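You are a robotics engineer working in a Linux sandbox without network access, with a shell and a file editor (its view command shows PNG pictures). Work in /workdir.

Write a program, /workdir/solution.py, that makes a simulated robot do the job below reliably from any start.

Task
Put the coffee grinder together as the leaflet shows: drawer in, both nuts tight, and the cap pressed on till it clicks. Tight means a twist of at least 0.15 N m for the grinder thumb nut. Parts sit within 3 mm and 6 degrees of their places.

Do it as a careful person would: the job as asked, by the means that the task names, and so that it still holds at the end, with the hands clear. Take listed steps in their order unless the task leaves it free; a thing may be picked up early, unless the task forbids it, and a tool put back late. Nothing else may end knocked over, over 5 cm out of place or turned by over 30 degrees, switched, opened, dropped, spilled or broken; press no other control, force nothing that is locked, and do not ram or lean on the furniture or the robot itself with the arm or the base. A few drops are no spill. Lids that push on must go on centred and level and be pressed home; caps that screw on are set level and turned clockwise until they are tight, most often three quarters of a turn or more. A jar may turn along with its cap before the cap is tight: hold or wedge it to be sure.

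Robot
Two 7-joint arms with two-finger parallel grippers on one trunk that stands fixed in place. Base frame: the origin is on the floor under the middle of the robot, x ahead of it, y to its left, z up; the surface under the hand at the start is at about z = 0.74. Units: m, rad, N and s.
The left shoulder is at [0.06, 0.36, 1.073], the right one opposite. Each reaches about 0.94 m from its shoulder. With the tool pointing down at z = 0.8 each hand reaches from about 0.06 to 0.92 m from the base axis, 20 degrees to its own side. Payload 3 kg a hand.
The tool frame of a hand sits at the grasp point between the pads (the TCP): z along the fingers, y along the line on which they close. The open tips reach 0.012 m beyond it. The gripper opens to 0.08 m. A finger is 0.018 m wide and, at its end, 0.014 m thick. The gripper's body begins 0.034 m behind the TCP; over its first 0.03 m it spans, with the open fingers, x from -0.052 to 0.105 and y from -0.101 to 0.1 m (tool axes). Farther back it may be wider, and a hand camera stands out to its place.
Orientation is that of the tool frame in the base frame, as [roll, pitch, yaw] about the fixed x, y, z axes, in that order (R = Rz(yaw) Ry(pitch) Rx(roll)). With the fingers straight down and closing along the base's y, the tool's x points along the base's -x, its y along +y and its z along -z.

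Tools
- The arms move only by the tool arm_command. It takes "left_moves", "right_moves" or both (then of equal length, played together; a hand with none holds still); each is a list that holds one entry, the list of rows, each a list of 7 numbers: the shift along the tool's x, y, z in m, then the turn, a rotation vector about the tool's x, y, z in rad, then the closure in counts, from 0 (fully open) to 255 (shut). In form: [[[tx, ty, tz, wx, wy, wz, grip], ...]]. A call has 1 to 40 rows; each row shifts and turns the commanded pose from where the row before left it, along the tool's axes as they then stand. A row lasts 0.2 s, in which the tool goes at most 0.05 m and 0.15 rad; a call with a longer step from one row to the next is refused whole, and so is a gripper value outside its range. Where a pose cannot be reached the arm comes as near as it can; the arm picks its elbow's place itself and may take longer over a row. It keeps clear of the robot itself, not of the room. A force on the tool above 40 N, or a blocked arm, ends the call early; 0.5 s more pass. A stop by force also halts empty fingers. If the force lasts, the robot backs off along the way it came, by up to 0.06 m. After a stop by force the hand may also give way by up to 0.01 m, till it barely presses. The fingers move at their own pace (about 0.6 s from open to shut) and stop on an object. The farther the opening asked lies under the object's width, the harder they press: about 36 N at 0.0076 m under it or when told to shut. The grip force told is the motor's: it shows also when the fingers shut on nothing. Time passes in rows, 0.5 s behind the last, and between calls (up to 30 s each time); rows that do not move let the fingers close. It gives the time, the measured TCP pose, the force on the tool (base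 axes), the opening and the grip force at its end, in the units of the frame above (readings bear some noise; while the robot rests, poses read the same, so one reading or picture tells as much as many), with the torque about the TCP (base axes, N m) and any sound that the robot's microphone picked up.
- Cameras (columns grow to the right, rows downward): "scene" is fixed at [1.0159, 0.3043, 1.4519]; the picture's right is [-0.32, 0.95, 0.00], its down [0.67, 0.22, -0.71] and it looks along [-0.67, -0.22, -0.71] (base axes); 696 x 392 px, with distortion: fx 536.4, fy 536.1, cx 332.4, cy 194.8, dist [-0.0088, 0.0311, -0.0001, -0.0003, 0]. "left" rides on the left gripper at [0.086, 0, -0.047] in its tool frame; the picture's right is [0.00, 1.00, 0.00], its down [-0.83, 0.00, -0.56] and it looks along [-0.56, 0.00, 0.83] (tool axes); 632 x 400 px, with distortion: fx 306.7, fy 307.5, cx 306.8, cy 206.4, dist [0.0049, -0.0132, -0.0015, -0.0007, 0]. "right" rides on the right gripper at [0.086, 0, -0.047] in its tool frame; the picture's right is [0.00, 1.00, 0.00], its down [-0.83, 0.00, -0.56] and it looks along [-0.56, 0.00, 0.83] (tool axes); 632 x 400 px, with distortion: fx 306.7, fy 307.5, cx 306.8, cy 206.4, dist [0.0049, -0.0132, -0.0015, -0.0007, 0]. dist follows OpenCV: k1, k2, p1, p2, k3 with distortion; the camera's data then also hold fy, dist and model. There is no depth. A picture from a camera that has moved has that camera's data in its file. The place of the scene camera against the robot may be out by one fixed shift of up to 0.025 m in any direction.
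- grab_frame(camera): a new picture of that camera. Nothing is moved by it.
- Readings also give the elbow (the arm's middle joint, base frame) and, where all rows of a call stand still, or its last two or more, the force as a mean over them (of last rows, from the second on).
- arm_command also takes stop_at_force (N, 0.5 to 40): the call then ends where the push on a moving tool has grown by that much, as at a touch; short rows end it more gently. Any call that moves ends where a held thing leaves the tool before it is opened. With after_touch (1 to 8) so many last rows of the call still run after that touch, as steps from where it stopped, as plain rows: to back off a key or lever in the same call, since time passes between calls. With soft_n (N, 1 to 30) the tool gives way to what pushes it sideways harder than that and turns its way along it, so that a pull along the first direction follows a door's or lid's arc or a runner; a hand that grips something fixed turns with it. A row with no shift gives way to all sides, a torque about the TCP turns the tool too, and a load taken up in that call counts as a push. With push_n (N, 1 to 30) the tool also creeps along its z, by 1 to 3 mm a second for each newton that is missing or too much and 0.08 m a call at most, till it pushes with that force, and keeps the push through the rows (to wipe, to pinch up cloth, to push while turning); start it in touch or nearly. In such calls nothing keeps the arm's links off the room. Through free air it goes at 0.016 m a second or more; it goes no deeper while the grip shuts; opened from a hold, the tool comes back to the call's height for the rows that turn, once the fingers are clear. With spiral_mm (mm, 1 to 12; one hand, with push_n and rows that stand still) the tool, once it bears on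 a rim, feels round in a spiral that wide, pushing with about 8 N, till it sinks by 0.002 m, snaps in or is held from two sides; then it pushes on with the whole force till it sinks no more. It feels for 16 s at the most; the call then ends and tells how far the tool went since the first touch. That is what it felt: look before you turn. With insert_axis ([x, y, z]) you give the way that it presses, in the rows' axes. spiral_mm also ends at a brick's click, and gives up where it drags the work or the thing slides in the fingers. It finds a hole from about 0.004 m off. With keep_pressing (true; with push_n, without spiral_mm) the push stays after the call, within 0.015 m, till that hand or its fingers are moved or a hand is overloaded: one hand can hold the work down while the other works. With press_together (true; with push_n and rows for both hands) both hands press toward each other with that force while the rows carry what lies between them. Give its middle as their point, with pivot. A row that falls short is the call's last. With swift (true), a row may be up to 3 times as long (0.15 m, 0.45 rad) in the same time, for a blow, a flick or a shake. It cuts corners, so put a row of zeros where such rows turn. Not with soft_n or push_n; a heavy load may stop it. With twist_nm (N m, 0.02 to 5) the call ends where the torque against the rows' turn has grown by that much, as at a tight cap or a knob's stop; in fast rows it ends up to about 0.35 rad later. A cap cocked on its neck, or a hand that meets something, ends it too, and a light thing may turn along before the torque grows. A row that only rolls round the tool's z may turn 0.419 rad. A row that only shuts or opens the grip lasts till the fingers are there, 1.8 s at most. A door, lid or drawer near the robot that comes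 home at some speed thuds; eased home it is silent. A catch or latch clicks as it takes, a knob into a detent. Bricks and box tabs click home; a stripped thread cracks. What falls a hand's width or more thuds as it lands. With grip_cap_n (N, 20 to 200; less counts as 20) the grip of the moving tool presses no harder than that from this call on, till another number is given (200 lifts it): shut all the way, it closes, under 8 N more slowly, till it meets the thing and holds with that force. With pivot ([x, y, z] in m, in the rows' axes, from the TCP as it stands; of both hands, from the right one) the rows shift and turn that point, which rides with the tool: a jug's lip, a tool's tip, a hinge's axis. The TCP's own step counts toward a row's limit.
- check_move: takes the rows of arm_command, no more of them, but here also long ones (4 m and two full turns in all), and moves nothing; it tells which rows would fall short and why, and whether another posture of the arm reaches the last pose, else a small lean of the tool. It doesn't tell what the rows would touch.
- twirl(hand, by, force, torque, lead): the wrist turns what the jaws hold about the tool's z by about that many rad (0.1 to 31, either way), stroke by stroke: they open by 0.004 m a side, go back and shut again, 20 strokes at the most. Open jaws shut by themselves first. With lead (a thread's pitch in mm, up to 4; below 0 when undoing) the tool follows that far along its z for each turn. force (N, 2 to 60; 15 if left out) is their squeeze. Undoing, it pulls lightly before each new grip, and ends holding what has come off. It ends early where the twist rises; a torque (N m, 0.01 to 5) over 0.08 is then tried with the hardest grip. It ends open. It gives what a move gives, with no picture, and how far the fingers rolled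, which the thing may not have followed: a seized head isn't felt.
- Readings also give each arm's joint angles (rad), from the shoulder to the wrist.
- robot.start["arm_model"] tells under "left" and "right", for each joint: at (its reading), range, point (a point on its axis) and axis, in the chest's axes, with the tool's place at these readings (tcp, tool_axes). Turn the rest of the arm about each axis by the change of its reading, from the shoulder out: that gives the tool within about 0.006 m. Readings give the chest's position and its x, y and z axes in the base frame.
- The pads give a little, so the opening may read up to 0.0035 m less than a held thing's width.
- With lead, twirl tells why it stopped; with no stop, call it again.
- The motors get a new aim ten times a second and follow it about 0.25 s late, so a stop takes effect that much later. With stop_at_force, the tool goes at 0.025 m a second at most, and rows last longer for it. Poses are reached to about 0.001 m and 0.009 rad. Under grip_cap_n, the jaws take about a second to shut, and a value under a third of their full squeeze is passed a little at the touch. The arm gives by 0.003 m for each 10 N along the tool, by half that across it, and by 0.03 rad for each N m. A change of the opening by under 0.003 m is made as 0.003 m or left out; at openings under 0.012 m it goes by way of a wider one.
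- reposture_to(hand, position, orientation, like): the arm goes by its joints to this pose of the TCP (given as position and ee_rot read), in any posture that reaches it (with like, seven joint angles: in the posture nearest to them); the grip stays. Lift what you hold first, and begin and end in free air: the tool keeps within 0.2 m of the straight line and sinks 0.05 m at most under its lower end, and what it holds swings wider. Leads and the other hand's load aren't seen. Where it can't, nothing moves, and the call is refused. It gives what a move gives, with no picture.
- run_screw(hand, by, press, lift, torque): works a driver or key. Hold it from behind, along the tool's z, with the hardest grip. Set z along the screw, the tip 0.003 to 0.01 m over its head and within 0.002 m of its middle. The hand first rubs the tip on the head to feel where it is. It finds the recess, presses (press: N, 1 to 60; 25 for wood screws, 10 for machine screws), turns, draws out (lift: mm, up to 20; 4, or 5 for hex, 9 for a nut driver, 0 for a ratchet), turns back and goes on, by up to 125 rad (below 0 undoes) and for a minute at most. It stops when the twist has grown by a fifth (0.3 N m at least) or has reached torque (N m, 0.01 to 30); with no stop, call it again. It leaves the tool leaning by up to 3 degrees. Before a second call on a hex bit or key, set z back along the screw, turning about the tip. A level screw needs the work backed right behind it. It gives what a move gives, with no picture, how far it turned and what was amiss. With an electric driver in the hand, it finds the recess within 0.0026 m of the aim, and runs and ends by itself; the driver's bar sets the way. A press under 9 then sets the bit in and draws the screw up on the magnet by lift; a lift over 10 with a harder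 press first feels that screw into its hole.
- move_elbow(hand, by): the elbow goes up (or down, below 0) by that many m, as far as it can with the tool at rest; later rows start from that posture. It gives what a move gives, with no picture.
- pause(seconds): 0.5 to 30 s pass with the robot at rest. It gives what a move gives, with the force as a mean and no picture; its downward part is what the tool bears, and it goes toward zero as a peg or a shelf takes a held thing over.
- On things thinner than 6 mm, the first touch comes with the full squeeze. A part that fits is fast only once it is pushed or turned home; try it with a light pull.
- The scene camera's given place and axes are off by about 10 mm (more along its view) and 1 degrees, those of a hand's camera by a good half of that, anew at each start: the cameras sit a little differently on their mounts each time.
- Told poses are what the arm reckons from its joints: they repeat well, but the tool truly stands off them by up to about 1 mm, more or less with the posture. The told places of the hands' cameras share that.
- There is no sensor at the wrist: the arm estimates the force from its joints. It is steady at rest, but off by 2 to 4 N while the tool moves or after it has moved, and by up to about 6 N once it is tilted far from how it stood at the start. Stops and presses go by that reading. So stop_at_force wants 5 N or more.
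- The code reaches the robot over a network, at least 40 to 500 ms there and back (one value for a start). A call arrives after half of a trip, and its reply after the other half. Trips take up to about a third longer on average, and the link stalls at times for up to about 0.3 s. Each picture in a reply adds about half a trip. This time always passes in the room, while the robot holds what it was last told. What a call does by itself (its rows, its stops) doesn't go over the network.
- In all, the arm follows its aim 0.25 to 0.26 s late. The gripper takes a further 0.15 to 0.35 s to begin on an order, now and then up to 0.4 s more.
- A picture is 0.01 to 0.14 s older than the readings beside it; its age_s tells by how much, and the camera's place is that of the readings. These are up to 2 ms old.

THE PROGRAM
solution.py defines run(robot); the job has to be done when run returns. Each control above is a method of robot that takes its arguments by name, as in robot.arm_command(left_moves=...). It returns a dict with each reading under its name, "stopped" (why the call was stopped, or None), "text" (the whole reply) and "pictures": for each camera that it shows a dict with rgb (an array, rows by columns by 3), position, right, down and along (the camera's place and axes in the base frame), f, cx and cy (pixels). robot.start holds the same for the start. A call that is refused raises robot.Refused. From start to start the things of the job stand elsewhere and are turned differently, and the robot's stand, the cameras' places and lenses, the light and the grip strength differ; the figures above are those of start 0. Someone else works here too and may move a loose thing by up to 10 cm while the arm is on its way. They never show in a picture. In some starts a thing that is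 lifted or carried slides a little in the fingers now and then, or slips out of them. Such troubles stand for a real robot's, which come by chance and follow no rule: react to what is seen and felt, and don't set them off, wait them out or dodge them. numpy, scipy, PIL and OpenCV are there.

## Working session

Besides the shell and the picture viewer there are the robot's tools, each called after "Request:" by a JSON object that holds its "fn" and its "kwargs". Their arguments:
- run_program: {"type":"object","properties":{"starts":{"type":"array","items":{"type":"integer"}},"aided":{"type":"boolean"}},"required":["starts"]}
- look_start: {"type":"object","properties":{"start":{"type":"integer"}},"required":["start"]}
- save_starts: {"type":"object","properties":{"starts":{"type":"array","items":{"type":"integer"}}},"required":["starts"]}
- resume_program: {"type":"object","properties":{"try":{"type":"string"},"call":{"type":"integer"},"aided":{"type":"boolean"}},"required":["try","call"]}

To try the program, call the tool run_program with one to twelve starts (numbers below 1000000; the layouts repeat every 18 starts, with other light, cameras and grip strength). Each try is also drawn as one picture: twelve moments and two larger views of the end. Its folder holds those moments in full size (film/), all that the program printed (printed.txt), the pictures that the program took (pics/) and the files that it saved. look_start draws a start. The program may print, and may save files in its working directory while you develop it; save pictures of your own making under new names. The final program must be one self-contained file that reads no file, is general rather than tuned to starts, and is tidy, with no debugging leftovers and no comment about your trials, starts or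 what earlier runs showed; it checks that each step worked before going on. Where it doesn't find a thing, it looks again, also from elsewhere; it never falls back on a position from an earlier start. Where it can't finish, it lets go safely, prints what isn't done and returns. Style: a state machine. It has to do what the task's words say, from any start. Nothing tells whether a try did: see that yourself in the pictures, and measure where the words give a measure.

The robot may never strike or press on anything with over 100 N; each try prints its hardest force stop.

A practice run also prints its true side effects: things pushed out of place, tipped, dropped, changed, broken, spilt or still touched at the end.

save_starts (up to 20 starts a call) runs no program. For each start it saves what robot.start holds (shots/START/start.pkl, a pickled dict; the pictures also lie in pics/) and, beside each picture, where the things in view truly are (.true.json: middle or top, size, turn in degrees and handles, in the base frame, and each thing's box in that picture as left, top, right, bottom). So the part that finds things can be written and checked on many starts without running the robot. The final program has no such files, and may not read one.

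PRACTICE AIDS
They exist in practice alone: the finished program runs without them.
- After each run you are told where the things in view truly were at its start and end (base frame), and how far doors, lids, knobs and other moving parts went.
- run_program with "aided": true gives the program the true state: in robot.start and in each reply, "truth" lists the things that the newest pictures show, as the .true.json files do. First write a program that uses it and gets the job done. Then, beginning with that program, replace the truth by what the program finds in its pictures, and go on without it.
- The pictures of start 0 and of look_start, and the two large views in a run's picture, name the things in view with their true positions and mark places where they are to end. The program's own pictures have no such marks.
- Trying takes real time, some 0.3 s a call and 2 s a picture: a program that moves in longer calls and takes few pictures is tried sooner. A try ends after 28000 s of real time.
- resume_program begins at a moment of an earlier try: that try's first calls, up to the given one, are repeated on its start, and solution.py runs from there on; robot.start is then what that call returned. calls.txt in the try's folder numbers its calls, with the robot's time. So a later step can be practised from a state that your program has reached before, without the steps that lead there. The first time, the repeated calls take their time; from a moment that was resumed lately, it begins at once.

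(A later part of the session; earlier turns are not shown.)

```bash
cd /workdir; sed -n 331,654p src/g_job.py
```

```text
            return level(part.position, yaw) @ plan.pick_turn

        arm.ask_gap(plan.grip.opening(14))
        self.travel(raised(standing() @ plan.grasp, HOVER))
        for _ in range(3):
            views, last = [arm.look()], self.part.position
            if not scene.find_near(plan.name, views, 0.03):
                raise Trouble(f'the {self.kind} is not where it was')
            note('shift', (self.part.position - last) * 1e3)
            change = inverse(before) @ self.part.pose
            if (self.part.shape is not shape or norm(change[:3, 3]) > 7 * MM
                    or shape.period and abs(yaw_of(change)) > 0.15):
                self.agenda = None
                return self.setback(f'the {self.kind} lies otherwise than it did', self.choose)
            if norm(self.part.position - last) < 2 * MM:
                break
        grasp = standing() @ plan.grasp
        clear = self.part.cloud[:, 2].max() + 0.02 - grasp[2, 3]
        self.go([raised(grasp, np.clip(clear, 0.02, HOVER - 0.01))])
        if self.feel(grasp, 5 * MM) > 2 * MM:
            raise Trouble(f'the fingers met something on the way to the {self.kind}')
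        views.append(arm.look())
        if not scene.track(plan.name, views):
            raise Trouble(f'the {self.kind} is not between the fingers')
        miss = (inverse(arm.aim) @ standing() @ plan.grasp)[:3, 3]
        note('miss', miss)
        if norm(miss) > 1.5 * MM:
            self.feel(standing() @ plan.grasp)
        arm.set_gap(0)
        self.origin = standing()
        self.hold = inverse(arm.look().tool) @ self.origin
        self.hold[1, 3] = inverse(plan.grasp)[1, 3]
        self.check_hold()
        self.go(straight(arm.aim, raised(arm.aim, 0.02), 0.007))
        return self.delivery()

    def delivery(self):
        if self.goal is not None:
            return self.set_down
        return self.slide_in if self.kind == 'drawer' else self.insert

    def set_down(self):
        """Stands the held thing on the table."""
        self.travel(self.tool_for(raised(self.goal, 0.03)))
        self.sight()
        if self.feel(self.tool_for(raised(self.goal, 0.004)), 5 * MM) > 8 * MM:
            raise Trouble(f'something is in the way of the {self.kind}')
        self.feel(self.tool_for(raised(self.goal, -0.001)), 2 * MM)
        self.let_go()
        part = self.part
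        part.pose = self.goal @ self.plan.put_turn
        if part.pose[2, 2] < 0.9:       # it had fallen, and has been tipped back
            pose = part.pose @ part.shape.lie
            part.shape, part.pose = SHAPES[self.kind], level((*pose[:2, 3], TABLE), yaw_of(pose))
        self.go([raised(self.arm.aim, HOVER)])
        if not self.scene.find_near(self.plan.name, [self.arm.look()], 0.03):
            raise Trouble(f'the {self.kind} is not where it was set down')
        return self.survey if self.retries else self.choose

    def slide_in(self):
        """Slides the drawer into the case, as far as the fingers can hold it."""
        def drawer_at(out, lift=DRAWER_LIFT):
            return self.tool_for(self.seat() @ pose_of((0, -out, lift)))

        self.travel(drawer_at(-0.07, 0.15))      # from lower down, the drawer hides the case
        self.take_aim()
        self.travel(drawer_at(DRAWER_OUT, 0.03))
        if self.feel(drawer_at(DRAWER_OUT), 5 * MM) > 2 * MM:
            raise Trouble('the drawer met something before the case')
        self.sight()
        self.feel(drawer_at(DRAWER_OUT - 3 * MM))
        if self.feel(drawer_at(drawer_stop(self.plan.grasp))) > 3 * MM:
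            self.feel(drawer_at(DRAWER_OUT))
            raise Trouble('the drawer does not go into the case')
        self.let_go()
        self.on_seat = True
        self.go([raised(self.arm.aim, HOVER)])
        return self.push_drawer

    def push_drawer(self):
        """Pushes the drawer home by its knob, with shut fingers."""
        seat = self.seat()
        out = -place(inverse(seat), self.part.position)[1]
        cost, arm, push = plan_push(seat, out, self.scene.relief('drawer'), self.by_readiness())
        if not np.isfinite(cost):
            raise Trouble('there is no room to push the drawer')

        def fingers_at(out, height=0.0):
            return seat @ pose_of((0, -out, height)) @ push

        self.use(arm)
        arm.ask_gap(0)
        self.travel(fingers_at(out + PUSH_ROOM, HOVER))
        if self.feel(fingers_at(out + PUSH_ROOM), 5 * MM) > 5 * MM:
            raise Trouble('the fingers met something before the drawer')
        self.feel(fingers_at(4 * MM))
        self.feel(fingers_at(-2 * MM), 1 * MM, 5)
        self.go([fingers_at(0.015), fingers_at(0.015, HOVER)])
        arm.set_gap(FULL_GAP)
        return self.check

    def insert(self):
        """Lowers the held part over or into each of its guides, and on to its seat."""
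        step, scene = self.step, self.scene

        def part_at(height):
            return self.tool_for(raised(self.seat(guide), (height - step.seat[2]) * MM))

        mouth, guide = step.mouths[0]
        self.arm.heard = ''
        tallest = max(scene.things[name].cloud[:, 2].max() for name in ['case', *self.done])
        self.travel(part_at(max(mouth + 30, (tallest - TABLE) / MM + 12)))
        self.take_aim(guide)
        end = step.seat[2] + self.plan.drop / MM
        for mouth, guide in step.mouths:
            if self.height() < mouth - 3:
                continue
            if self.feel(part_at(mouth + 5), 5 * MM) > 2 * MM:
                raise Trouble(f'the {self.kind} met something above its seat')
            self.take_aim('case' if guide == 'spindle' else guide)
            self.feel(part_at(mouth + 1.5), 2 * MM)
            self.enter(part_at(max(mouth - 6, end)), mouth, guide)
        if self.kind == 'cap':
            self.press_down()
        elif self.kind != 'nut':
            self.feel(raised(self.arm.aim, (end - self.height()) * MM))
            if self.height() > end + 2:
                raise Trouble(f'the {self.kind} sticks above its seat')
        if self.kind == 'bridge':   # its play is taken up against the crank's pull on the spindle
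            self.feel(shifted(self.arm.aim, -1.6 * MM * scene.case.pose[:3, 0]), 1 * MM)
        self.check_hold()
        self.let_go(6.5)
        self.on_seat = True
        if self.kind == 'nut':
            self.slack, self.idle_twists = THREAD, []
            return self.run_down
        self.rise(0.03)
        return self.check

    def press_down(self):
        """Presses straight down on the cap, listening for its click, and eases off again."""
        arm = self.arm
        self.feel(raised(arm.aim, -0.024), 1.5 * MM, CAP_PRESS)
        self.fast = 'snap' in arm.heard or 'click' in arm.heard
        note('pressed', self.fast, arm.heard)
        self.go([arm.tool])

    def press_cap(self):
        """Presses the cap home with shut fingers."""
        arm, relief = self.arm, self.scene.relief()
        top = place(self.part.pose, 16 * MM * UP) + 12 * MM * UP
        tools = np.array([tool_pose(top, heading) for heading in np.radians(np.arange(0, 360, 15))])
        tool = tools[(arm_costs(arm, tools, relief) + hand_costs(
            raised(tools, 2 * MM), (0,), relief, relief)).argmin()]
        arm.ask_gap(0)
        self.travel(raised(tool, 0.02))
        self.feel(raised(tool, -4 * MM), 2 * MM)
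        self.press_down()
        self.rise(0.03)
        arm.set_gap(GRIPS['cap'].opening(14))
        return self.check

    def wrist_round(self):
        """Tool poses on the seated nut, in clockwise order, through which the wrist can roll."""
        arm, point = self.arm, place(self.seat(), 16 * MM * UP)
        bearing = arm.polar(tool_pose(point))[0]
        rolls = np.arange(*arm.limits[6] + [0.4, -0.4], TWIST_STEP)[::-arm.side]
        tools = np.array([tool_pose(point, bearing + arm.side * roll) for roll in rolls])
        relief = self.scene.relief('case', self.plan.name, *self.done)
        costs = arm_costs(arm, tools, relief) + hand_costs(tools, (0.04,), relief, relief)
        runs = np.flatnonzero(np.diff(np.r_[0, np.isfinite(costs), 0])).reshape(-1, 2)
        if not len(runs) or np.diff(runs).max() < 3:
            raise Trouble('there is no room to turn the nut')
        return tools[slice(*runs[np.diff(runs).argmax()])]

    def regrip(self, tool, gap):
        """Lets go of the nut and rolls back to this pose; the next move takes it at this gap."""
        arm = self.arm
        arm.ask_gap(GRIPS['nut'].opening(6.5))
        if norm(arm.tool[:3, 3] - tool[:3, 3]) > 6 * MM:
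            self.travel(raised(tool, 0.03))
            if self.feel(tool) > 2 * MM:
                raise Trouble('the fingers met something on the way to the nut')
        else:
            self.unhindered(arm.roll(arm.side * (arm.polar(arm.aim)[2] - arm.polar(tool)[2])))
        self.idle_twists.append(arm.read('moment')[2])
        arm.aim = arm.tool
        self.go([tool])
        arm.ask_gap(gap)

    def run_down(self):
        """Spins the nut down its stud in long strokes, with a grip that slips before it harms."""
        arm, tools = self.arm, self.wrist_round()
        count = int(np.ceil(2 * np.pi * self.slack / PITCH / (TWIST_STEP * (len(tools) - 1))))
        advance = self.slack / max(count, 1)
        for _ in range(count):
            self.regrip(raised(tools[0], self.slack), GRIPS['nut'].opening(-3))
            self.unhindered(arm.roll(2 * np.pi * advance / PITCH, 0.7 * advance))
            self.check_hold()
            self.slack -= advance
            self.idle_twists.append(arm.read('moment')[2])
            note('stroke', arm.tool[:3, 3] * 1e3, arm.read('wrist_force'), arm.read('moment') * 100, arm.read('grip_force'))
        return self.tighten

    def case_turned(self):
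        """How far the case has gone round clockwise with the nut since it was last seen."""
        scene, stud, views = self.scene, self.seat(), [self.arm.look()]
        fits = []
        for turn in np.arange(4) * TWIST_STEP / 3:
            pose = stud @ level((0, 0, 0), -turn) @ inverse(self.step.pose)
            score, pose = scene.fit('case', views, pose, STANDING, (2.5, 1.5, 0.8))
            fits.append((score - 0.3 * turn, pose))
        score, pose = best_of(fits)
        turn = wrap(yaw_of(stud) - yaw_of(pose)) if score > CONVINCING else 0
        if turn > np.radians(2):
            scene.move('case', pose)
        return turn

    def tighten(self):
        """Twists the nut with the hardest grip, a little at a time and with the case in view, till
        the wrist feels it bear, it takes the case along, or the knurl forces the jaws apart."""
        arm, tools = self.arm, self.wrist_round()
        count = min(TWISTS, len(tools) - 1)
        cameras = carried(tools, CAMERA[None])[count // 2:count // 2 - count, 0]
        start = tools[norm(cameras - self.scene.case.position).argmax()]
        twists, corners = [], 0
        while not self.fast and len(twists) < 4 * TWISTS:
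            if len(twists) % count == 0:
                self.regrip(start, 0)
            gap = arm.gap
            self.unhindered(arm.roll(TWIST_STEP))
            self.check_hold()
            twists.append(arm.read('moment')[2] - np.mean(self.idle_twists))
            corners += arm.gap > gap + CORNER
            turned = self.case_turned()
            self.fast = (sum(twists[-TWISTS:]) > TWISTS * TIGHT or turned > np.radians(2)
                         or corners >= 3)
            note('twist', round(twists[-1], 2), round(np.degrees(turned), 1), corners, round(arm.gap * 1e3, 1), arm.read('grip_force'))
        arm.ask_gap(GRIPS['nut'].opening(14))
        self.go([arm.aim])
        self.rise(0.03)
        return self.check

    def check(self):
        """Makes sure by sight that this step's part sits where it belongs."""
        scene, step, views = self.scene, self.step, [self.arm.look()]
        if not (self.find_on_seat(views) and self.seated()):
            views += self.look_at(place(self.seat(), self.part.shape.middle), 0.24)
            if not self.find_on_seat(views):
                self.on_seat = False
                scene.strays.add(self.kind)
                raise Trouble('it is not at its seat')
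        unproven = self.kind in ('nut', 'cap') and not self.fast
        if not self.seated() or unproven and self.mishaps.count(NOT_HOME) < 2:
            return self.setback(NOT_HOME, self.amend)
        if unproven:
            print(f'{step.name}: it sits at its seat, but gave no sign of being fast')
        self.part.pose = scene.case.pose @ step.resting
        scene.fitted.append(step.name)
        self.mishaps, self.on_seat = [], False
        for arm in self.arms:
            arm.shunned.clear()
        return self.choose if len(self.done) < len(STEPS) else self.finish

    def amend(self):
        """Goes at a part again that is at its seat but not home."""
        above = self.part.position[2] - self.seat()[2, 3]
        self.slack, self.fast = np.clip(above - PITCH, max(self.slack, 0), THREAD), False
        ways = {'drawer': self.push_drawer, 'nut': self.run_down, 'cap': self.press_cap}
        return ways.get(self.kind, self.choose)

    def get_clear(self):
        """Lifts the hand straight up, with the part if it is still held and comes along."""
        if self.hold is not None and not self.holds_part():
            self.let_go(14)
            self.on_seat = self.goal is None and norm((self.part.pose - self.seat())[:2, 3]) < 0.04
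            self.scene.strays |= {self.kind} - {'case'}
        elif self.hold is None and self.on_seat and self.holds_part():
            self.arm.set_gap(self.plan.grip.opening(8))
        if self.rise(0.05) > 0.02 and self.hold is not None:
            self.let_go()
            self.on_seat = self.goal is None
            self.rise(0.05)

    def recover(self):
        """Gets clear after a mishap and looks again before going on."""
        self.arm.shunned.append(self.arm.tool)
        self.get_clear()
        if self.hold is None and not self.on_seat:
            return self.survey
        if self.goal is not None:
            self.goal, self.plan.put_turn, self.retries = self.origin, np.eye(4), 1
            return self.set_down
        before = self.scene.case.pose
        found = self.scene.find_near('case', self.look_at(self.scene.case.middle, 0.33), 0.11)
        if self.hold is None:
            self.on_seat = found
            return self.check if found else self.survey
        self.retries += 1
        if not found or self.retries > 2 or norm(self.scene.case.position - before[:3, 3]) > 0.01:
            self.goal, self.plan.put_turn = self.origin, np.eye(4)
        return self.delivery()

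    def give_up(self):
        """Puts back what is held, takes the hands clear and tells what is left undone."""
        print('Not done:', ', '.join(step.name for step in STEPS[len(self.done):]))
        with contextlib.suppress(Trouble):
            self.get_clear()
            if self.hold is not None:
                self.goal, self.plan.put_turn = self.origin, np.eye(4)
                self.set_down()
        if self.hold is not None:
            with contextlib.suppress(Trouble):
                self.feel(raised(self.arm.aim, TABLE - self.arm.aim[2, 3]), 5 * MM)
                self.let_go()
        return self.finish

    def finish(self):
        with contextlib.suppress(Trouble):
            self.park()


def run(robot):
    Job(robot).run()
```

```bash
cd /workdir; cat src/d_arm.py src/e_scene.py
```

```text
# ---------------------------------------------------------------------------------------------
# The arms
# ---------------------------------------------------------------------------------------------

FULL_GAP = 0.08
BERTH = 0.3         # m that a hand keeps from the other arm's shoulder, unless it is low down
FINGERS_DOWN = pose_of(turn=(0, np.pi, 0))


def tool_pose(position, heading=0.0, tilt=0.0):
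    """Fingers down, turned about the vertical, then tilted so that the camera's side rises."""
    return level(position, heading) @ FINGERS_DOWN @ pose_of(turn=(0, tilt, 0))


def heading_of(tool):
    return np.arctan2(-tool[..., 0, 1], tool[..., 1, 1])


def straight(start, goal, step=0.045, turn_step=0.13):
    """Poses along the straight way from start (left out) to goal."""
    turn = turn_of(inverse(start) @ goal)
    shift = goal[:3, 3] - start[:3, 3]
    count = int(np.ceil(max(norm(shift) / step, norm(turn) / turn_step, 1e-6)))
    return [shifted(start, share * shift) @ pose_of(turn=share * turn)
            for share in np.arange(1, count + 1) / count]


class Arm:
    """One arm: its kinematics, the pose last asked of it, its fingers and its camera."""

    def __init__(self, robot, name):
        self.robot, self.name = robot, name
        self.side = 1 if name == 'left' else -1
        self.reading = robot.start
        model = robot.start['arm_model'][name]
        chest = pose_of(robot.start['chest position'])
        chest[:3, :3] = np.transpose(robot.start['chest axes'])
        self.home, self.limits = np.array(model['at']), np.array(model['range'])
        self.pivots = place(chest, np.array(model['point']))
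        self.axes = unit(np.array(model['axis']) @ chest[:3, :3].T)
        self.twists = np.zeros((7, 4, 4))
        self.twists[:, :3, :3] = np.cross(np.eye(3), self.axes[:, None])
        self.twists[:, :3, 3] = np.cross(self.pivots, self.axes)
        self.home_tool = chest @ pose_of(
            model['tcp'], Rotation.from_matrix(np.transpose(model['tool_axes'])).as_rotvec())
        self.shoulder = self.pivots[0]
        self.neighbour = self.shoulder[:2] * [1, -1]
        self.shunned = []       # tool poses at which something went wrong
        self.eye = Eye()
        self.aim = self.tool
        self.closure = 0
        self.heard = ''

    def read(self, quantity):
        return np.array(self.reading[f'{self.name}_{quantity}'], float)

    @property
    def tool(self):
        turn = Rotation.from_euler('xyz', self.read('ee_rot')).as_rotvec()
        return pose_of(self.read('position'), turn)

    @property
    def gap(self):
        return float(self.read('finger_gap'))

    def forward(self, joints):
        """Tool poses, joint pivots and joint axes for rows of joint angles."""
        angles = (joints - self.home).T[..., None, None]
        twists = self.twists[:, None]
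        links = np.eye(4) + np.sin(angles) * twists + (1 - np.cos(angles)) * (twists @ twists)
        chain = np.stack(list(itertools.accumulate(links, np.matmul)), 1)
        pivots = (chain[..., :3, :3] @ self.pivots[..., None])[..., 0] + chain[..., :3, 3]
        axes = (chain[..., :3, :3] @ self.axes[..., None])[..., 0]
        return chain[:, -1] @ self.home_tool, pivots, axes

    def polar(self, tools):
        """Bearing and distance of the wrist from the shoulder, and the wrist's roll."""
        wrist = tools[..., :2, 3] - 0.2 * tools[..., :2, 2] - self.shoulder[:2]
        bearing = np.arctan2(wrist[..., 1], wrist[..., 0])
        middle = self.limits[6].mean()
        return bearing, norm(wrist), middle + wrap(self.side * (heading_of(tools) - bearing) - middle)

    def solve(self, tools):
        """Elbow-up joint angles for tool poses, and their room to the joints' limits."""
        bearing, _, roll = self.polar(tools)
        joints = np.tile([0, 0, 0, 2.0, 0, 1.1, 0], (len(tools), 1))
        joints[:, 0], joints[:, 6] = -self.side * bearing, roll
        for _ in range(22):
            reached, pivots, axes = self.forward(joints)
            turn = Rotation.from_matrix(tools[:, :3, :3] @ reached[:, :3, :3].transpose(0, 2, 1))
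            error = np.c_[tools[:, :3, 3] - reached[:, :3, 3], 0.3 * turn.as_rotvec()]
            if norm(error).max() < 0.5 * MM:
                break
            slopes = np.dstack([np.cross(axes, reached[:, None, :3, 3] - pivots), 0.3 * axes])
            step = error * np.minimum(1, 0.06 / np.maximum(norm(error), 1e-9))[:, None]
            square = slopes.transpose(0, 2, 1) @ slopes + 2e-4 * np.eye(6)
            joints += (slopes @ np.linalg.solve(square, step[..., None]))[..., 0]
        room = np.minimum(joints - self.limits[:, 0], self.limits[:, 1] - joints).min(1)
        room = np.minimum(room, joints[:, 3] - 0.6)
        return joints, np.where(norm(error) < MM, room, -1)

    def porches(self, tools):
        """The tool poses; those beside the other arm's base are drawn up and away from it."""
        ahead, aside = (tools[:, :2, 3] - self.neighbour).T
        cramped = np.hypot(ahead, aside) < BERTH
        tools = tools.copy()
        tools[cramped, 1, 3] = self.neighbour[1] + self.side * np.sqrt(BERTH**2 - ahead[cramped]**2)
        tools[cramped, 2, 3] = np.maximum(tools[cramped, 2, 3], TABLE + 0.22)
        return tools

    def swing(self, start, goal):
        """Poses from start to goal on an arc about the shoulder, rolling the way the wrist can."""
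        ends = np.array([start, goal])
        bearing, distance, roll = self.polar(ends)
        headings = bearing + self.side * roll
        leans = [level((0, 0, 0), -heading) @ end for heading, end in zip(headings, ends)]
        lean = turn_of(inverse(leans[0]) @ leans[1])
        length = norm(goal[:3, 3] - start[:3, 3]) + 0.2 * norm(lean) + 0.05 * abs(np.diff(bearing)[0])
        turning = np.hypot(np.diff(headings)[0], norm(lean))
        poses = []
        for share in spread(0, 1, 1 / max(length / 0.04, turning / 0.13, 1))[1:]:
            mix = np.array([1 - share, share])
            pose = level((0, 0, 0), mix @ headings) @ leans[0] @ pose_of(turn=share * lean)
            out = mix @ distance * np.array([np.cos(mix @ bearing), np.sin(mix @ bearing)])
            pose[:3, 3] = [*(self.shoulder[:2] + out + 0.2 * pose[:2, 2]), mix @ ends[:, 2, 3]]
            poses.append(pose)
        return poses

    def call(self, control, **options):
        """Works one of the robot's controls. Returns why it was stopped, or None."""
        try:
            self.reading = getattr(self.robot, control)(**options)
        except self.robot.Refused as refusal:
            raise Trouble(f'{control} was refused: {refusal}') from None
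        self.heard += str(self.reading.get('heard') or '')
        return self.reading['stopped']

    def play(self, steps, **options):
        """Moves the tool by these steps, each in its own axes. Returns why it stopped, or None."""
        for first in range(0, len(steps), 40):
            batch = steps[first:first + 40]
            rows = [[*map(float, s[:3, 3]), *map(float, turn_of(s)), self.closure] for s in batch]
            stopped = self.call('arm_command', **{self.name + '_moves': [rows]}, **options)
            self.aim = functools.reduce(np.matmul, batch, self.aim)
            off = inverse(self.aim) @ self.tool
            if stopped or norm(off[:3, 3]) > 0.012 or norm(turn_of(off)) > 0.12:
                self.aim = self.tool
                return stopped or 'the arm fell short'
        return None

    def follow(self, poses, **options):
        """Takes the tool through these poses. Returns why it was stopped, or None."""
        stages = [self.aim]
        for pose in poses:
            stages += straight(stages[-1], pose, 0.049, 0.148)
        return self.play([inverse(a) @ b for a, b in zip(stages, stages[1:])], **options)

    def roll(self, angle, advance=0.0):
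        """Sets the fingers as asked, then rolls the tool about its z while it advances along it."""
        count = int(abs(angle) / 0.4) + 1
        step = pose_of((0, 0, advance / count), (0, 0, angle / count))
        return self.play([np.eye(4)] + [step] * count)

    def raise_elbow(self):
        """Brings the elbow back on top if it has wandered aside, as the plans take it to be there."""
        _, (pivots,), _ = self.forward(self.read('joint angles')[None])
        aside = (pivots[3] - self.shoulder) @ unit(np.cross(UP, pivots[4] - self.shoulder))
        if abs(aside) > 0.035:
            with contextlib.suppress(Trouble):
                self.call('move_elbow', hand=self.name, by=0.15)
            note('elbow', round(aside, 3), self.read('joint angles'), (self.tool[:3, 3] - self.aim[:3, 3]) * 1e3, self.reading['t'])

    def square_shoulder(self):
        """Turns the shoulder to face ahead, which leaves the most room before it; the tool stays."""
        like = self.read('joint angles')
        like[[0, 2]] = 0, like[0] + like[2]
        with contextlib.suppress(Trouble):
            self.call('reposture_to', hand=self.name, position=self.read('position').tolist(),
                      orientation=self.read('ee_rot').tolist(), like=like.tolist())
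        note('squared', self.read('joint angles'))
        self.aim = self.tool

    def ask_gap(self, gap):
        """Sets the opening that the next move takes the fingers to."""
        self.closure = int(np.clip(round(255 * (1 - gap / FULL_GAP)), 0, 255))

    def set_gap(self, gap, **options):
        self.ask_gap(gap)
        self.follow([self.aim], **options)

    def look(self):
        """Takes a picture; later moves are reckoned from the pose that it tells."""
        picture = self.robot.grab_frame(camera=self.name)['pictures'][self.name]
        view = View(self.eye, picture, self.tool, self.gap)
        self.aim = view.tool
        return view


# ---------------------------------------------------------------------------------------------
# What is known of the table
# ---------------------------------------------------------------------------------------------

# The things in the order in which they are searched for, the most striking first.
THINGS = ('case', 'hopper', 'drawer', 'bridge', 'block', 'spindle', 'crank', 'ring', 'cap',
          'spacer', 'nut 1', 'nut 2')
REST_HEIGHT, BLOCK_FLOOR = 12 * MM, 6 * MM
STANDING = leeway((30, 30, 0.15), (0.05, 0.05, 30))
ON_TABLE = leeway((30, 30, 0.05), (0.02, 0.02, 30))
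CONVINCING = 0.36       # the least merit at which a thing counts as seen
SURE = 0.62             # from this merit on, no better match is looked for


def merit(body, views, scenery):
    """How sure it is that the body is where its pose says (0 to 1)."""
    edges, paint, count = agreement(body, views, scenery)
    return edges * paint * min(1.0, count / 20)


def best_of(fits):
    return max(fits, key=lambda fit: fit[0])


def area_round(body, reach):
    span = reach + body.shape.radius
    return [(centre - span, centre + span) for centre in body.middle[:2]]


class Relief:
    """The height of whatever stands on the table, on a grid."""

    CELL, CORNER, SIZE = 1.5 * MM, (0.05, -0.64), (680, 760)

    def __init__(self, heights):
        self.heights = heights
        self.widened = {}

    @classmethod
    def points(cls):
        axes = [corner + cls.CELL * np.arange(size) for corner, size in zip(cls.CORNER, cls.SIZE)]
        return grid(*axes, [TABLE])[:, :, 0]

    @classmethod
    def cells(cls, points):
        return tuple(((points[..., i] - corner) / cls.CELL + 0.5).astype(np.int32).clip(0, size - 1)
                     for i, (corner, size) in enumerate(zip(cls.CORNER, cls.SIZE)))

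    def plus(self, bodies):
        heights = self.heights.copy()
        for body in bodies:
            cloud = body.cloud
            np.maximum.at(heights, self.cells(cloud), cloud[:, 2].astype(np.float32))
        return Relief(heights)

    def under(self, points, margin):
        """The greatest height within the margin of each point."""
        if margin not in self.widened:
            self.widened[margin] = cv2.dilate(self.heights, disc(margin))
        rows, columns = self.cells(points)
        return self.widened[margin].take(rows * self.SIZE[1] + columns)


def disc(radius):
    return cv2.getStructuringElement(cv2.MORPH_ELLIPSE, (2 * round(radius / Relief.CELL) + 1,) * 2)


class Scene:
    """The things found so far, the parts already fitted, and the bare table between them."""

    def __init__(self, views):
        self.leaflet = find_leaflet(calibrate(views), views)
        self.things = {}
        self.fitted = []
        self.strays = set()     # kinds of parts that were dropped or missed, and may lie anyhow
        self.ground = None      # relief of the leaflet and of things that are no part of the job
        self.table = None       # where on the relief's grid the table top is
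        balance_white(views, [self.leaflet])
        for _ in range(2):      # the things found serve to calibrate the cameras further
            self.take_stock(views)
            found = self.bodies('rest')
            refine(found, views, self.bodies(), ON_TABLE, (3, 2.5, 1.5, 1), mounts=True)

    @property
    def case(self):
        return self.things['case']

    def bodies(self, *left_out):
        return [body for name, body in self.things.items() if name not in left_out]

    def relief(self, *left_out):
        return self.ground.plus(self.bodies(*left_out))

    def behind_leaflet(self, points):
        """Points in a level frame at the leaflet's foot, with y counted backward."""
        foot = level(self.leaflet.position, yaw_of(self.leaflet.pose))
        return place(inverse(foot), points) * [1, -1, 1]

    def riders(self, name):
        """The fitted parts that go wherever this thing goes."""
        return self.fitted if name == 'case' else []

    def take_stock(self, views):
        """Finds anew everything that is not fitted to the case."""
        sweep = Sweep(views, WORK_AREA, [self.leaflet])
        before, self.things = self.things, {}
        for name in sorted(THINGS, key=lambda name: kind_of(name) in self.strays):
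            if name in self.fitted:
                continue
            heights = (REST_HEIGHT, 0) if name == 'bridge' else (0,)
            if kind_of(name) in self.strays and 'case' in self.things:
                heights += (PLATE_TOP * MM,)
            last, score, body = before.get(name), 0, None
            if last is not None and kind_of(name) in self.strays:
                near = Sweep(views, area_round(last, 0.17), [self.leaflet])
                score, body = self.search(name, near, 4, heights, last)
            if score < 0.5:
                _, body = best_of([(score + 0.1 * bool(body), body),
                                   self.search(name, sweep, 6, heights, last)])
            if body is not None:
                self.things[name] = body
                for step in STEPS[:len(self.riders(name))]:
                    shape = SHAPES[kind_of(step.name)]
                    self.things[step.name] = Body(shape, body.pose @ step.resting)
        bridge = self.things.get('bridge')
        if bridge is not None and abs(bridge.position[2] - TABLE - REST_HEIGHT) < 4 * MM:
            self.things['rest'] = Body(SHAPES['rest'], raised(bridge.pose, -REST_HEIGHT))
        elif 'rest' in before:
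            self.things['rest'] = before['rest']
        self.map_table(views)

    def search(self, name, sweep, count, heights, last=None):
        """The merit and the body of the best match of a loose thing in the sweep, or 0 and None.
        last is the body as it was last known."""
        kind, fits = kind_of(name), [(0, None)]
        shapes = [SHAPES[kind], *[s for s in FALLEN if s.kind == kind and kind in self.strays]]
        for shape in shapes:
            seen = assembly(len(self.fitted)) if name == 'case' else shape
            sectors = 1 + int(shape.period / 0.55) if isinstance(shape, Fallen) else 1
            poses = [pose for height in heights for pose in sweep.best_poses(
                Body(seen, level((TABLE + height) * UP)), self.vacant(name, sweep, height),
                1 if height > 0.05 else count, sectors)]
            if shape is SHAPES['spindle'] and 'block' in self.things:
                poses.insert(0, raised(self.things['block'].pose, BLOCK_FLOOR))
            if name == 'case':      # its front and back look much alike
                poses = [pose @ level((0, 0, 0), turn) for pose in poses[:2] for turn in (0, np.pi)]
            if last is not None and last.shape is shape and last.position[2] < TABLE + 0.015:
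                poses.insert(0, level(last.position, yaw_of(last.pose)))
            score, pose = self.weigh(name, seen, poses, sweep.views)
            if 0.25 < score < SURE:     # it may have settled on the wrong one of two parallel edges
                poses = [pose @ pose_of(side * 4 * MM * axis)
                         for axis in np.eye(3)[:2] for side in (-1, 1)]
                score, pose = best_of([(score, pose), self.weigh(name, seen, poses, sweep.views)])
            if score > CONVINCING:
                fits.append((score, Body(shape, pose)))
            if score > 0.78:
                break
        return best_of(fits)

    def vacant(self, name, sweep, height):
        """Where in the sweep the thing could be, at this height above the table."""
        if height > 0.05 and 'case' in self.things:
            off = abs(place(inverse(self.case.pose), sweep.points)[..., :2])
            return (off.max(-1) < 0.062) & (norm(off) > 0.025)
        others = self.bodies(name, 'rest', *self.riders(name))
        taken = cKDTree(np.vstack([self.leaflet.position, *[b.cloud[::3] for b in others]])[:, :2])
        free = np.isinf(taken.query(sweep.points[..., :2], distance_upper_bound=5 * MM)[0])
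        behind = self.behind_leaflet(sweep.points)
        return free & ((abs(behind[..., 0]) > 0.21) | (behind[..., 1] < 0))

    def weigh(self, name, shape, poses, views):
        """Fits the shape from each of these poses in turn; returns the best merit and its pose."""
        scenery, fits = [self.leaflet, *self.bodies(name, *self.riders(name))], [(0, None)]
        for pose in poses:
            body = Body(shape, pose)
            refine([body], views, scenery)
            score = merit(body, views, scenery)
            note('search', name, body, views, score)
            fits.append((score, raised(body.pose, pose[2, 3] - body.position[2])))
            if score > SURE and name != 'case':
                break
        return best_of(fits)

    def map_table(self, views):
        """Notes where the table top is, and what stands on it besides the job's things."""
        points = Relief.points()
        coarse = points[::3, ::3].reshape(-1, 3)
        scenery = [self.leaflet, *self.bodies()]
        bare, seen = np.zeros(len(coarse)), np.zeros(len(coarse))
        for view in views:
            sees = view.sees(coarse, scenery)
            if sees.any():
                colours = np.vstack([view.colours(p) for p in np.array_split(coarse[sees], 4)])
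                greyish = colours.max(1) < 1.3 * colours.min(1)
                bare[sees] += greyish & (abs(colours.mean(1) - 0.85) < 0.55)
                seen += sees
        masks = np.uint8([bare > 0.5 * seen, (bare < 0.25 * seen) & (seen > 1)])
        bare, other = (cv2.resize(mask.reshape(len(points[::3]), -1), points.shape[1::-1])
                       for mask in masks)
        bare = cv2.morphologyEx(bare, cv2.MORPH_OPEN, disc(6 * MM))
        count, patches = cv2.connectedComponents(bare)
        largest = patches == 1 + np.bincount(patches.ravel(), minlength=2)[1:].argmax()
        self.table = np.zeros(bare.shape, np.uint8)
        if count > 1:
            cv2.fillConvexPoly(self.table, cv2.convexHull(cv2.findNonZero(np.uint8(largest))), 1)
        flat = Relief(np.full(bare.shape, TABLE, np.float32))
        known = flat.plus(self.bodies()).under(points, 12 * MM) > TABLE + MM
        clutter = other & cv2.erode(self.table, disc(9 * MM)) & ~known
        clutter = cv2.morphologyEx(clutter, cv2.MORPH_OPEN, disc(3 * MM))
        behind = self.behind_leaflet(points)
        top = self.leaflet.cloud[:, 2].max() - TABLE
        slope = np.clip(behind[..., 1] * self.leaflet.pose[2, 2] / self.leaflet.pose[2, 1], 0, top)
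        slope *= abs(behind[..., 0]) < np.where(behind[..., 1] < 0.16, 0.213, 0.35)
        self.ground = Relief((TABLE + np.maximum(slope, 0.025 * clutter)).astype(np.float32))

    def fit(self, name, views, pose, doubt, reaches):
        """Fits a thing to the views, beginning at this pose; returns its merit and its pose."""
        body, scenery = Body(self.things[name].shape, pose), self.bodies(name)
        refine([body], views, scenery, doubt, reaches)
        score = merit(body, views, scenery)
        note('fit', name, body, views, score)
        return score, body.pose

    def find_near(self, name, views, reach):
        """Looks for a loose thing within reach of where it was; False if it isn't there."""
        known = self.things[name]
        upright = level(known.position, yaw_of(known.pose))
        score, pose = self.fit(name, views, upright, FLAT, (4, 2.5, 1.5, 1))
        if kind_of(name) in self.strays or score < 0.55 and name != 'spindle':
            sweep = Sweep(views, area_round(known, reach))
            other, body = self.search(name, sweep, 3, [known.position[2] - TABLE])
            if other > score + 0.03:
                score, pose, known.shape = other, body.pose, body.shape
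        if score > CONVINCING:
            self.move(name, pose)
        return score > CONVINCING

    def track(self, name, views):
        """Fits a standing thing to close views; False if they don't bear it out."""
        known = self.things[name]
        upright = level(known.position, yaw_of(known.pose))
        score, pose = self.fit(name, views, upright, STANDING, (2.5, 1.5, 0.8))
        if score > CONVINCING:
            self.move(name, pose)
        return score > CONVINCING

    def move(self, name, pose):
        change = pose @ inverse(self.things[name].pose)
        for part in [name, *self.riders(name)]:
            self.things[part].pose = change @ self.things[part].pose
```

```bash
cd /workdir; cat t_fall.py; ls v/none_*; cat x_log.py; cat mkdrop.py; cat dev.py | head -120
```

```text
from dev import *
for s in sys.argv[1:]:
    R=FakeRobot(int(s)); arms=[Arm(R,'left'),Arm(R,'right')]; rng=np.random.default_rng(int(s)); o=[]
    for i in (0,1,2,4,5,6,7,9,int(rng.choice([0,4,6,9]))+100):
        f=FALLEN[i%100]; sc=pickle.load(open(f'v/scene{s}.pkl','rb'))
        for n,b in sc.things.items(): b.shape=SHAPES[kind_of(n)]
        for n,g in pickle.load(open(f'v/work{s}.pkl','rb')): sc.things[n].pose=g
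        name='nut 1' if f.kind=='nut' else f.kind; step=[x for x in STEPS if x.name==name][0]
        for x in STEPS[:STEPS.index(step)]: sc.things[x.name].pose=sc.case.pose@x.pose; sc.fitted.append(x.name)
        room=room_on_table(sc,sc.bodies(name)); o0=sc.things[name].middle*[1,1,0]+TABLE*UP
        while True:
            p=o0+(sc.case.position-o0)*(rng.uniform(0,.8) if rng.random()<.35 else 0)+np.r_[rng.normal(0,.03+.02*(f.radius>.04),2),0]; p[2]=TABLE; b=Body(f,level(p,rng.uniform(-3.14,3.14)))
            if room[Relief.cells(b.cloud)].min()>.002: break
        sc.things[name]=b; t=time.time(); seq=[]
        for k in range(4):
            plan,goal=plan_righting(name,sc,arms)
            if plan is None: seq.append('NONE[%d]'%(case_gaps(place(inverse(sc.case.pose),b.middle),False)*1e3)); pickle.dump((sc,name),open(f'v/none_{s}_{i}.pkl','wb')); break
            if plan.name==name and plan.put_turn[2,2]<.9: break
            seq.append('>' if plan.name==name else plan.name); sc.things[plan.name].pose=goal
        o.append('%s:'%f.kind[:3]+','.join(seq))
    print(s,*o,flush=True)
v/none_10_1.pkl
v/none_12_1.pkl
v/none_12_106.pkl
v/none_13_1.pkl
v/none_14_1.pkl
v/none_14_9.pkl
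v/none_15_1.pkl
v/none_1_6.pkl
v/none_1_7.pkl
v/none_3_7.pkl
v/none_4_1.pkl
v/none_5_1.pkl
v/none_9_1.pkl
import pickle, time, traceback, os
np.set_printoptions(precision=1, suppress=True, linewidth=170)
_IMS = []; _NOTES = []; _JOB = [None]; _PACKED = {}
def _pack(v):
    if v not in _PACKED: _PACKED[v] = dict({k: x for k, x in vars(v).items() if k not in ('image', 'rgb', 'features', 'eye', 'foreground')}, png=cv2.imencode('.png', v.rgb)[1], correction=v.eye.correction, white=v.eye.white, gap=2 * (v.foreground[0].shape.solids[3].low[1] + .0015))
    return _PACKED[v]
def _six(T): return str(np.r_[T[:3, 3] * 1e3, np.degrees(turn_of(T))])
def _crop(v, b, tag):
    P, _ = b.shape.edges(place(inverse(b.pose), v.pose[:3, 3])); P = place(b.pose, P); uv = v.project(P[v.sees(P, [b])])
    if len(uv) < 3: return
    lo = np.clip(uv.min(0) - 15, 0, None).astype(int); hi = np.minimum(uv.max(0) + 15, v.size).astype(int); sc = min(3, 310 / (hi - lo)[0], 230 / (hi - lo)[1])
    im = cv2.resize(v.rgb[lo[1]:hi[1], lo[0]:hi[0], ::-1], None, fx=sc, fy=sc, interpolation=cv2.INTER_CUBIC); im = (255 * (im / 255.) ** 0.7).astype(np.uint8)
    for u in (uv - lo + .5) * sc - .5: cv2.circle(im, tuple(np.round(u * 16).astype(int)), 10, (255, 0, 255), -1, cv2.LINE_AA, 4)
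    out = np.zeros((232, 312, 3), np.uint8); out[:im.shape[0], :im.shape[1]] = im; cv2.putText(out, tag, (2, 226), 0, .45, (0, 255, 255), 1); _IMS.append(out)
_LOG = open('log.txt', 'w'); _CALLS = []; _T0 = time.time()
def _p(*a):
    print(len(_CALLS), *a, file=_LOG, flush=True)
_SEEN = set(); _TRUTH = [None]
_TN = {'case': 'grinder case', 'drawer': 'grounds drawer', 'ring': 'grinding ring', 'spindle': 'grinder spindle', 'hopper': 'brass hopper', 'bridge': 'green bridge', 'spacer': 'black spacer', 'crank': 'grinder crank', 'nut': 'grinder thumb nut', 'cap': 'red dome cap', 'block': 'spindle block'}
def _true(name, b):
    T = _TRUTH[0]
    if not T: return ''
    T = [t for t in (T['things'] if isinstance(T, dict) else T) if t['name'] == _TN[kind_of(name)]]
    if not T: return '| unseen'
    t = min(T, key=lambda t: norm(t['centre'] - b.middle))
    return '| true-mine %s tilt %s' % ((t['centre'] - b.middle) * 1e3, t.get('tilt')) + (' dyaw %.1f' % np.degrees(wrap(np.radians(t['yaw']) - yaw_of(b.pose))) if b.shape.period else '')
def note(what, *a):
    try: _note(what, *a)
    except Exception: traceback.print_exc(file=_LOG)
def _note(what, *a):
    if what in ('search', 'fit', 'held'):
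        if what == 'search' and a[3] < .3: return
        _p(' ', what, a[0] + ('~%d' % FALLEN.index(a[1].shape) if a[1].shape in FALLEN else ''), '%.2f' % a[3], _six(a[4]) if what == 'held' else _six(a[1].pose), _true(a[0], a[1]) if what != 'search' else '')
        if what != 'search': _NOTES.append(dict(call=len(_CALLS), what=what, name=a[0], lie=FALLEN.index(a[1].shape) if a[1].shape in FALLEN else None, pose=a[1].pose.copy(), score=a[3], views=[_pack(v) for v in a[2]], things={n: b.pose.copy() for n, b in _JOB[0].scene.things.items()}))
        if what != 'search' and (len(_CALLS), a[0]) not in _SEEN: _SEEN.add((len(_CALLS), a[0])); _crop(a[2][-1], a[1], '%d %s %s %.2f' % (len(_CALLS), what, a[0], a[3]))
    elif what == 'state':
        j = _JOB[0] = a[1]; _p('==', a[0], j.plan.name if j.plan else '', 't', j.arm.reading['t'] if j.arm else 0, 'real', round(time.time() - _T0))
        if a[0] == 'pick': p = j.plan; _p('  plan', p.arm.name, 'tilt %.0f tip %.0f drop %.0f cost %.1f' % (np.degrees(np.arcsin(p.grasp[2, 0])), np.degrees(np.arccos(min(1, p.put_turn[2, 2]))), p.drop * 1e3, p.cost), '' if j.goal is None else _six(j.goal))
        if SNAP and j.scene and a[0] in ('pick', 'insert', 'tighten', 'run_down', 'press_cap', 'slide_in', 'push_drawer', 'choose', 'recover', 'check', 'set_down'): _snap(j, a[0])
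    elif what == 'feel': _p('  feel short %.1f' % (a[0] * 1e3), 'STOP' if a[1] else '', a[2].read('wrist_force'), 'gap %.1f' % (a[2].gap * 1e3), 'z %.1f' % (a[2].tool[2, 3] * 1e3 - 740))
    elif what == 'check': _p('  CHECK', a[0], a[1], _six(a[2]))
    elif what == 'miss': _p('  miss', a[0] * 1e3)
    elif what in ('foresee', 'place'): pass
    else: _p(' ', what, *a)
SNAP = True
def _snap(j, state):
    sc = j.scene
    d = dict(state=state, things={n: b.pose for n, b in sc.things.items()}, leaflet=sc.leaflet.pose, fitted=sc.fitted, strays=sc.strays, lies={n: FALLEN.index(b.shape) for n, b in sc.things.items() if b.shape in FALLEN}, ground=cv2.imencode('.png', ((sc.ground.heights - TABLE) * 1e4).astype(np.uint16))[1], table=cv2.imencode('.png', sc.table)[1],
             arms=[dict(aim=a.aim, closure=a.closure, eye=vars(a.eye)) for a in j.arms], arm=j.arms.index(j.arm),
             plan=j.plan and dict(vars(j.plan), arm=j.arms.index(j.plan.arm), grip=vars(j.plan.grip)), model=_MODEL,
             rest={k: v for k, v in vars(j).items() if k not in ('arms', 'arm', 'scene', 'step', 'plan')}); d['rest']['mishaps'] = [str(m) for m in j.mishaps]
    os.makedirs('snaps', exist_ok=True); pickle.dump(d, open('snaps/%03d_%s.pkl' % (len(_CALLS), state), 'wb'))
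class _Robot:
    def __init__(s, r): s._r = r; s.start = r.start; s.Refused = r.Refused
    def __getattr__(s, n):
        def f(**k):
            r = getattr(s._r, n)(**k); _CALLS.append((n, k, {a: b for a, b in r.items() if a != 'pictures'}))
            _TRUTH[0] = r.get('truth') or _TRUTH[0]
            extra = [l for l in r['text'].splitlines() if not l.startswith(('t:', 'left', 'right', 'chest', 'truth'))]
            extra = [e for e in extra if 'changed by as much as was asked' not in e and not e.startswith('stops so far')]
            if n != 'grab_frame' and extra: _p('    text:', *[e[:260] for e in extra])
            return r
        return f
_run = run
def print(*a, file=None, **k):
    import builtins
    builtins.print(*a, file=file, **k)
    if file is None: _p('!!!!', *a)
RESUME = None
def run(robot):
    global _MODEL
    robot = _Robot(robot)
    try:
        if RESUME is None:
            _MODEL = robot.start['arm_model']; _run(robot)
        else:
            d = pickle.loads(RESUME); _MODEL = d['model']; robot.start = dict(robot.start, arm_model=_MODEL); j = Job(robot); _CALLS.extend([None] * RESUME_AT)
            sc = j.scene = Scene.__new__(Scene); sc.things = {n: Body(SHAPES[kind_of(n)], p) for n, p in d['things'].items()}; sc.fitted = d['fitted']; sc.strays = d.get('strays', set())
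            for n, i in d.get('lies', {}).items(): sc.things[n].shape = FALLEN[i]
            sc.leaflet = Body(Shape([Box(None, both(210), (-1, 0), (0, 306))], 2 * np.pi), d['leaflet']); sc.table = cv2.imdecode(d['table'], -1); sc.ground = Relief((TABLE + cv2.imdecode(d['ground'], -1) / 1e4).astype(np.float32))
            for a, x in zip(j.arms, d['arms']): a.aim, a.closure, a.eye = x['aim'], x['closure'], Eye(**x['eye'])
            j.arm = j.arms[d['arm']]; j.plan = d['plan'] and Plan(**dict(d['plan'], arm=j.arms[d['plan']['arm']], grip=Grip(**d['plan']['grip']))); vars(j).update(d['rest'])
            j.run(getattr(j, d['state']))
    except Exception:
        traceback.print_exc(); traceback.print_exc(file=_LOG)
    finally:
        _p('END real', round(time.time() - _T0)); _LOG.close(); pickle.dump(_CALLS, open('calls.pkl', 'wb')); pickle.dump(_NOTES, open('notes.pkl', 'wb'))
        for k in range(0, len(_IMS), 30):
            I = _IMS[k:k + 30]; I += [I[0] * 0] * (-len(I) % 6); cv2.imwrite('fits%d.png' % (k // 30), np.vstack([np.hstack(I[i:i + 6]) for i in range(0, len(I), 6)]))
import pickle,sys
# usage: mkdrop.py 2=ring,cap 7=spindle ...
D={}
for a in sys.argv[1:]:
    s,p=a.split('='); D[tuple(pickle.load(open(f'shots/{int(s)%18}/start.pkl','rb'))['left_position'])]=[x.replace('_',' ') for x in p.split(',') if x]
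open('x_drop.py','w').write('_DROPS = %r\n'%D+'''_TODO = []; _go = Job.go; _run0 = _run; _RNG = np.random.default_rng()
def _dropping(self, poses):
    if self.hold is not None and self.goal is None and self.plan.name in _TODO and len(poses) > 6:
        _TODO.remove(self.plan.name); k = max(1, int(len(poses) * _RNG.uniform(.1, .6)))
        self.arm.follow(poses[:k]); self.arm.ask_gap(self.plan.grip.opening(10)); self.arm.follow(poses[k:k + 3]); self.arm.set_gap(0)
        _p('DROP', self.plan.name, k, len(poses), self.arm.tool[:3, 3] * 1e3, self.arm.heard); raise Trouble('test drop')
    _go(self, poses)
Job.go = _dropping
def _run(robot):
    _TODO.extend(_DROPS[min(_DROPS, key=lambda k: norm(np.array(k) - robot.start['left_position']))]); _run0(robot)
''')
import glob,pickle,time,json,sys
SRC=''.join(open(f).read() for f in sorted(glob.glob('/workdir/src/[a-z]_*.py')))
exec(compile(SRC,'SRC','exec'))
np.set_printoptions(precision=2,suppress=True,linewidth=170)
from lay import truth
from dv import hcat,vcat
def tool_of(r,h): return pose_of(r[h+'_position'],Rotation.from_euler('xyz',r[h+'_ee_rot']).as_rotvec())
def load_survey(path):
    eyes={'left':Eye(),'right':Eye()}
    return eyes,[View(eyes[l['hand']],l['pic'],tool_of(l['r'],l['hand']),l['r'][l['hand']+'_finger_gap']) for l in pickle.load(open(path,'rb'))]
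NAMES={'grinder case':('case',[0,-.002]),'grounds drawer':('drawer',[0,-.027]),'grinding ring':('ring',[0,0]),'grinder spindle':('spindle',[0,0]),'brass hopper':('hopper',[0,0]),'green bridge':('bridge',[0,0]),'black spacer':('spacer',[0,0]),'grinder crank':('crank',[-.0375,0]),'grinder thumb nut':('nut',[0,0]),'red dome cap':('cap',[0,0]),'spindle block':('block',[0,0]),'bridge rest':('rest',[0,0])}
def true_bodies(s):
    o=[]
    for t in truth(s):
        if t['name'] in NAMES:
            k,off=NAMES[t['name']]; o.append((k,Body(SHAPES[k],level([*t['centre'][:2],t['foot_top_z'][0]],np.radians(t['yaw']))@pose_of([*off,0]))))
    return o
def overlay(v,bodies,scenery=(),sc=3,pad=12,maxs=400):
    uv=[]
    for b in bodies:
        P,T=b.shape.edges(place(inverse(b.pose),v.pose[:3,3])); P=place(b.pose,P); uv.append(v.project(P[v.sees(P,list({*bodies,*scenery}))]))
    uv=np.vstack(uv)
    if not len(uv): return np.zeros((10,10,3),np.uint8)
    lo=np.clip(uv.min(0)-pad,0,None).astype(int); hi=np.minimum(uv.max(0)+pad,v.size).astype(int); sc=min(sc,maxs/max(hi-lo))
    im=cv2.resize(v.rgb[lo[1]:hi[1],lo[0]:hi[0],::-1],None,fx=sc,fy=sc,interpolation=cv2.INTER_CUBIC); im=(255*(im/255.)**0.7).astype(np.uint8)
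    for u in (uv-lo+.5)*sc-.5: cv2.circle(im,tuple(np.round(u*16).astype(int)),12,(255,0,255),-1,cv2.LINE_AA,4)
    return im
NOTES=[]
def note(*a): NOTES.append(a)
class FakeRobot:
    def __init__(s,n): s.start=pickle.load(open(f'/workdir/shots/{n}/start.pkl','rb'))
def pstr(p): return f"{p.name:8s} {p.arm.name[0]} tilt {np.degrees(np.arccos(-p.grasp[2,2])):.0f} drop {p.drop*1e3:.0f} cost {p.cost:.1f}" if p else 'None'
def show_scene(sc,poses=()):
    h=sc.relief().heights; h=cv2.dilate(h,disc(.0015)); im=np.dstack([np.clip((h-TABLE)*1500,0,195)+60*(h>TABLE+.001)]*3).astype(np.uint8); im[...,0]|=(sc.table*90).astype(np.uint8)
    for p,col in poses:
        for pts in ([[-.064,-.06,0],[.064,-.06,0],[.064,.064,0],[-.064,.064,0]],[[-.033,-.06,0],[.033,-.06,0],[.033,-.175,0],[-.033,-.175,0]]):
            i,j=Relief.cells(place(p,np.array(pts))); cv2.polylines(im,[np.c_[j,i].astype(np.int32)],True,col,2)
    return cv2.resize(im[::-1,::-1][:620,80:660],None,fx=.65,fy=.65,interpolation=cv2.INTER_AREA)

def unpack(d):
    v=View.__new__(View); vars(v).update({k:x for k,x in d.items() if k not in('png','correction','white','gap')}); v.eye=Eye(d['correction'],d['white']); v.rgb=cv2.imdecode(d['png'],-1)
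    v.image=cv2.GaussianBlur(v.rgb.astype(np.float32),(0,0),0.6); v.features=None; v.foreground=[Body(Shape(finger_boxes(d['gap'],1.5),0),v.tool)]; return v
def load_notes(run):
    N=pickle.load(open(f'/workdir/runs/{run}/notes.pkl','rb')); cache={}
    for n in N:
        n['views']=[cache.get(id(d)) or cache.setdefault(id(d),unpack(d)) for d in n['views']]; n['body']=Body(SHAPES[kind_of(n['name'])] if n.get('lie') is None else FALLEN[n['lie']],n['pose']); n['others']=[Body(SHAPES[kind_of(k)],p) for k,p in n['things'].items() if k!=n['name']]
    return N

def load_snap(path):
    d=pickle.load(open(path,'rb')); sc=Scene.__new__(Scene); sc.things={n:Body(SHAPES[kind_of(n)],p) for n,p in d['things'].items()}; sc.fitted=d['fitted']; sc.strays=d.get('strays',set())
    for n,i in d.get('lies',{}).items(): sc.things[n].shape=FALLEN[i]
    sc.leaflet=Body(Shape([Box(None,both(210),(-1,0),(0,306))],2*np.pi),d['leaflet']); sc.table=cv2.imdecode(d['table'],-1); sc.ground=Relief((TABLE+cv2.imdecode(d['ground'],-1)/1e4).astype(np.float32))
    R=FakeRobot(0); R.start['arm_model']=d['model']; return sc,[Arm(R,'left'),Arm(R,'right')],d

def load_views(run,lo,hi,snap):
    """views of calls lo..hi, with the eyes of the snapshot; and the truth at hi"""
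    import os
    C=pickle.load(open(f'/workdir/runs/{run}/calls.pkl','rb')); sc,arms,d=load_snap(f'/workdir/runs/{run}/snaps/{snap}.pkl'); eyes={h:Eye(**x['eye']) for h,x in zip(('left','right'),d['arms'])}
    files=sorted(f for f in glob.glob(f'/workdir/runs/{run}/pics/*.png') if not os.path.basename(f).startswith('000')); views=[]; k=0; r=None; T={}
    for i,c in enumerate(C):
        if c is None: continue
        if c[0]=='grab_frame':
            h=c[1]['camera']
            if lo<=i+1<=hi:
                assert h in files[k]; pic=json.load(open(files[k][:-3]+'json')); pic['rgb']=cv2.imread(files[k])[...,::-1]; views.append(View(eyes[h],pic,tool_of(r,h),r[h+'_finger_gap']))
                t=c[2].get('truth') or []
                for x in (t['things'] if isinstance(t,dict) else t): T[x['name'],round(x['centre'][0],2),round(x['centre'][1],2)]=x
            k+=1
        elif 'left_position' in c[2]: r=c[2]
    return sc,arms,views,list(T.values())
def crop(v,p,half=.035,size=200):
    c=v.project(p[None])[0]; h=half/v.pixel_size(p); s=size/(2*h); M=np.array([[s,0,size/2-s*c[0]],[0,s,size/2-s*c[1]]])
    return (255*(cv2.warpAffine(v.rgb[...,::-1],M,(size,size),flags=cv2.INTER_CUBIC)/255.)**.7).astype(np.uint8),M
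def crops(views,p,bodies=(),half=.035,size=200,scenery=()):
    o=[]
    for v in views:
        if not v.sees(p[None],scenery)[0]: continue
        im,M=crop(v,p,half,size)
        for b in bodies:
            P,_=b.shape.edges(place(inverse(b.pose),v.pose[:3,3])); P=place(b.pose,P)
            for u in v.project(P[v.sees(P,[b])])@M[:,:2].T+M[:,2]: cv2.circle(im,tuple(np.round(u*16).astype(int)),10,(255,0,255),-1,cv2.LINE_AA,4)
        o.append((v.pixel_size(p),im))
    return [im for _,im in sorted(o,key=lambda x:x[0])]
```

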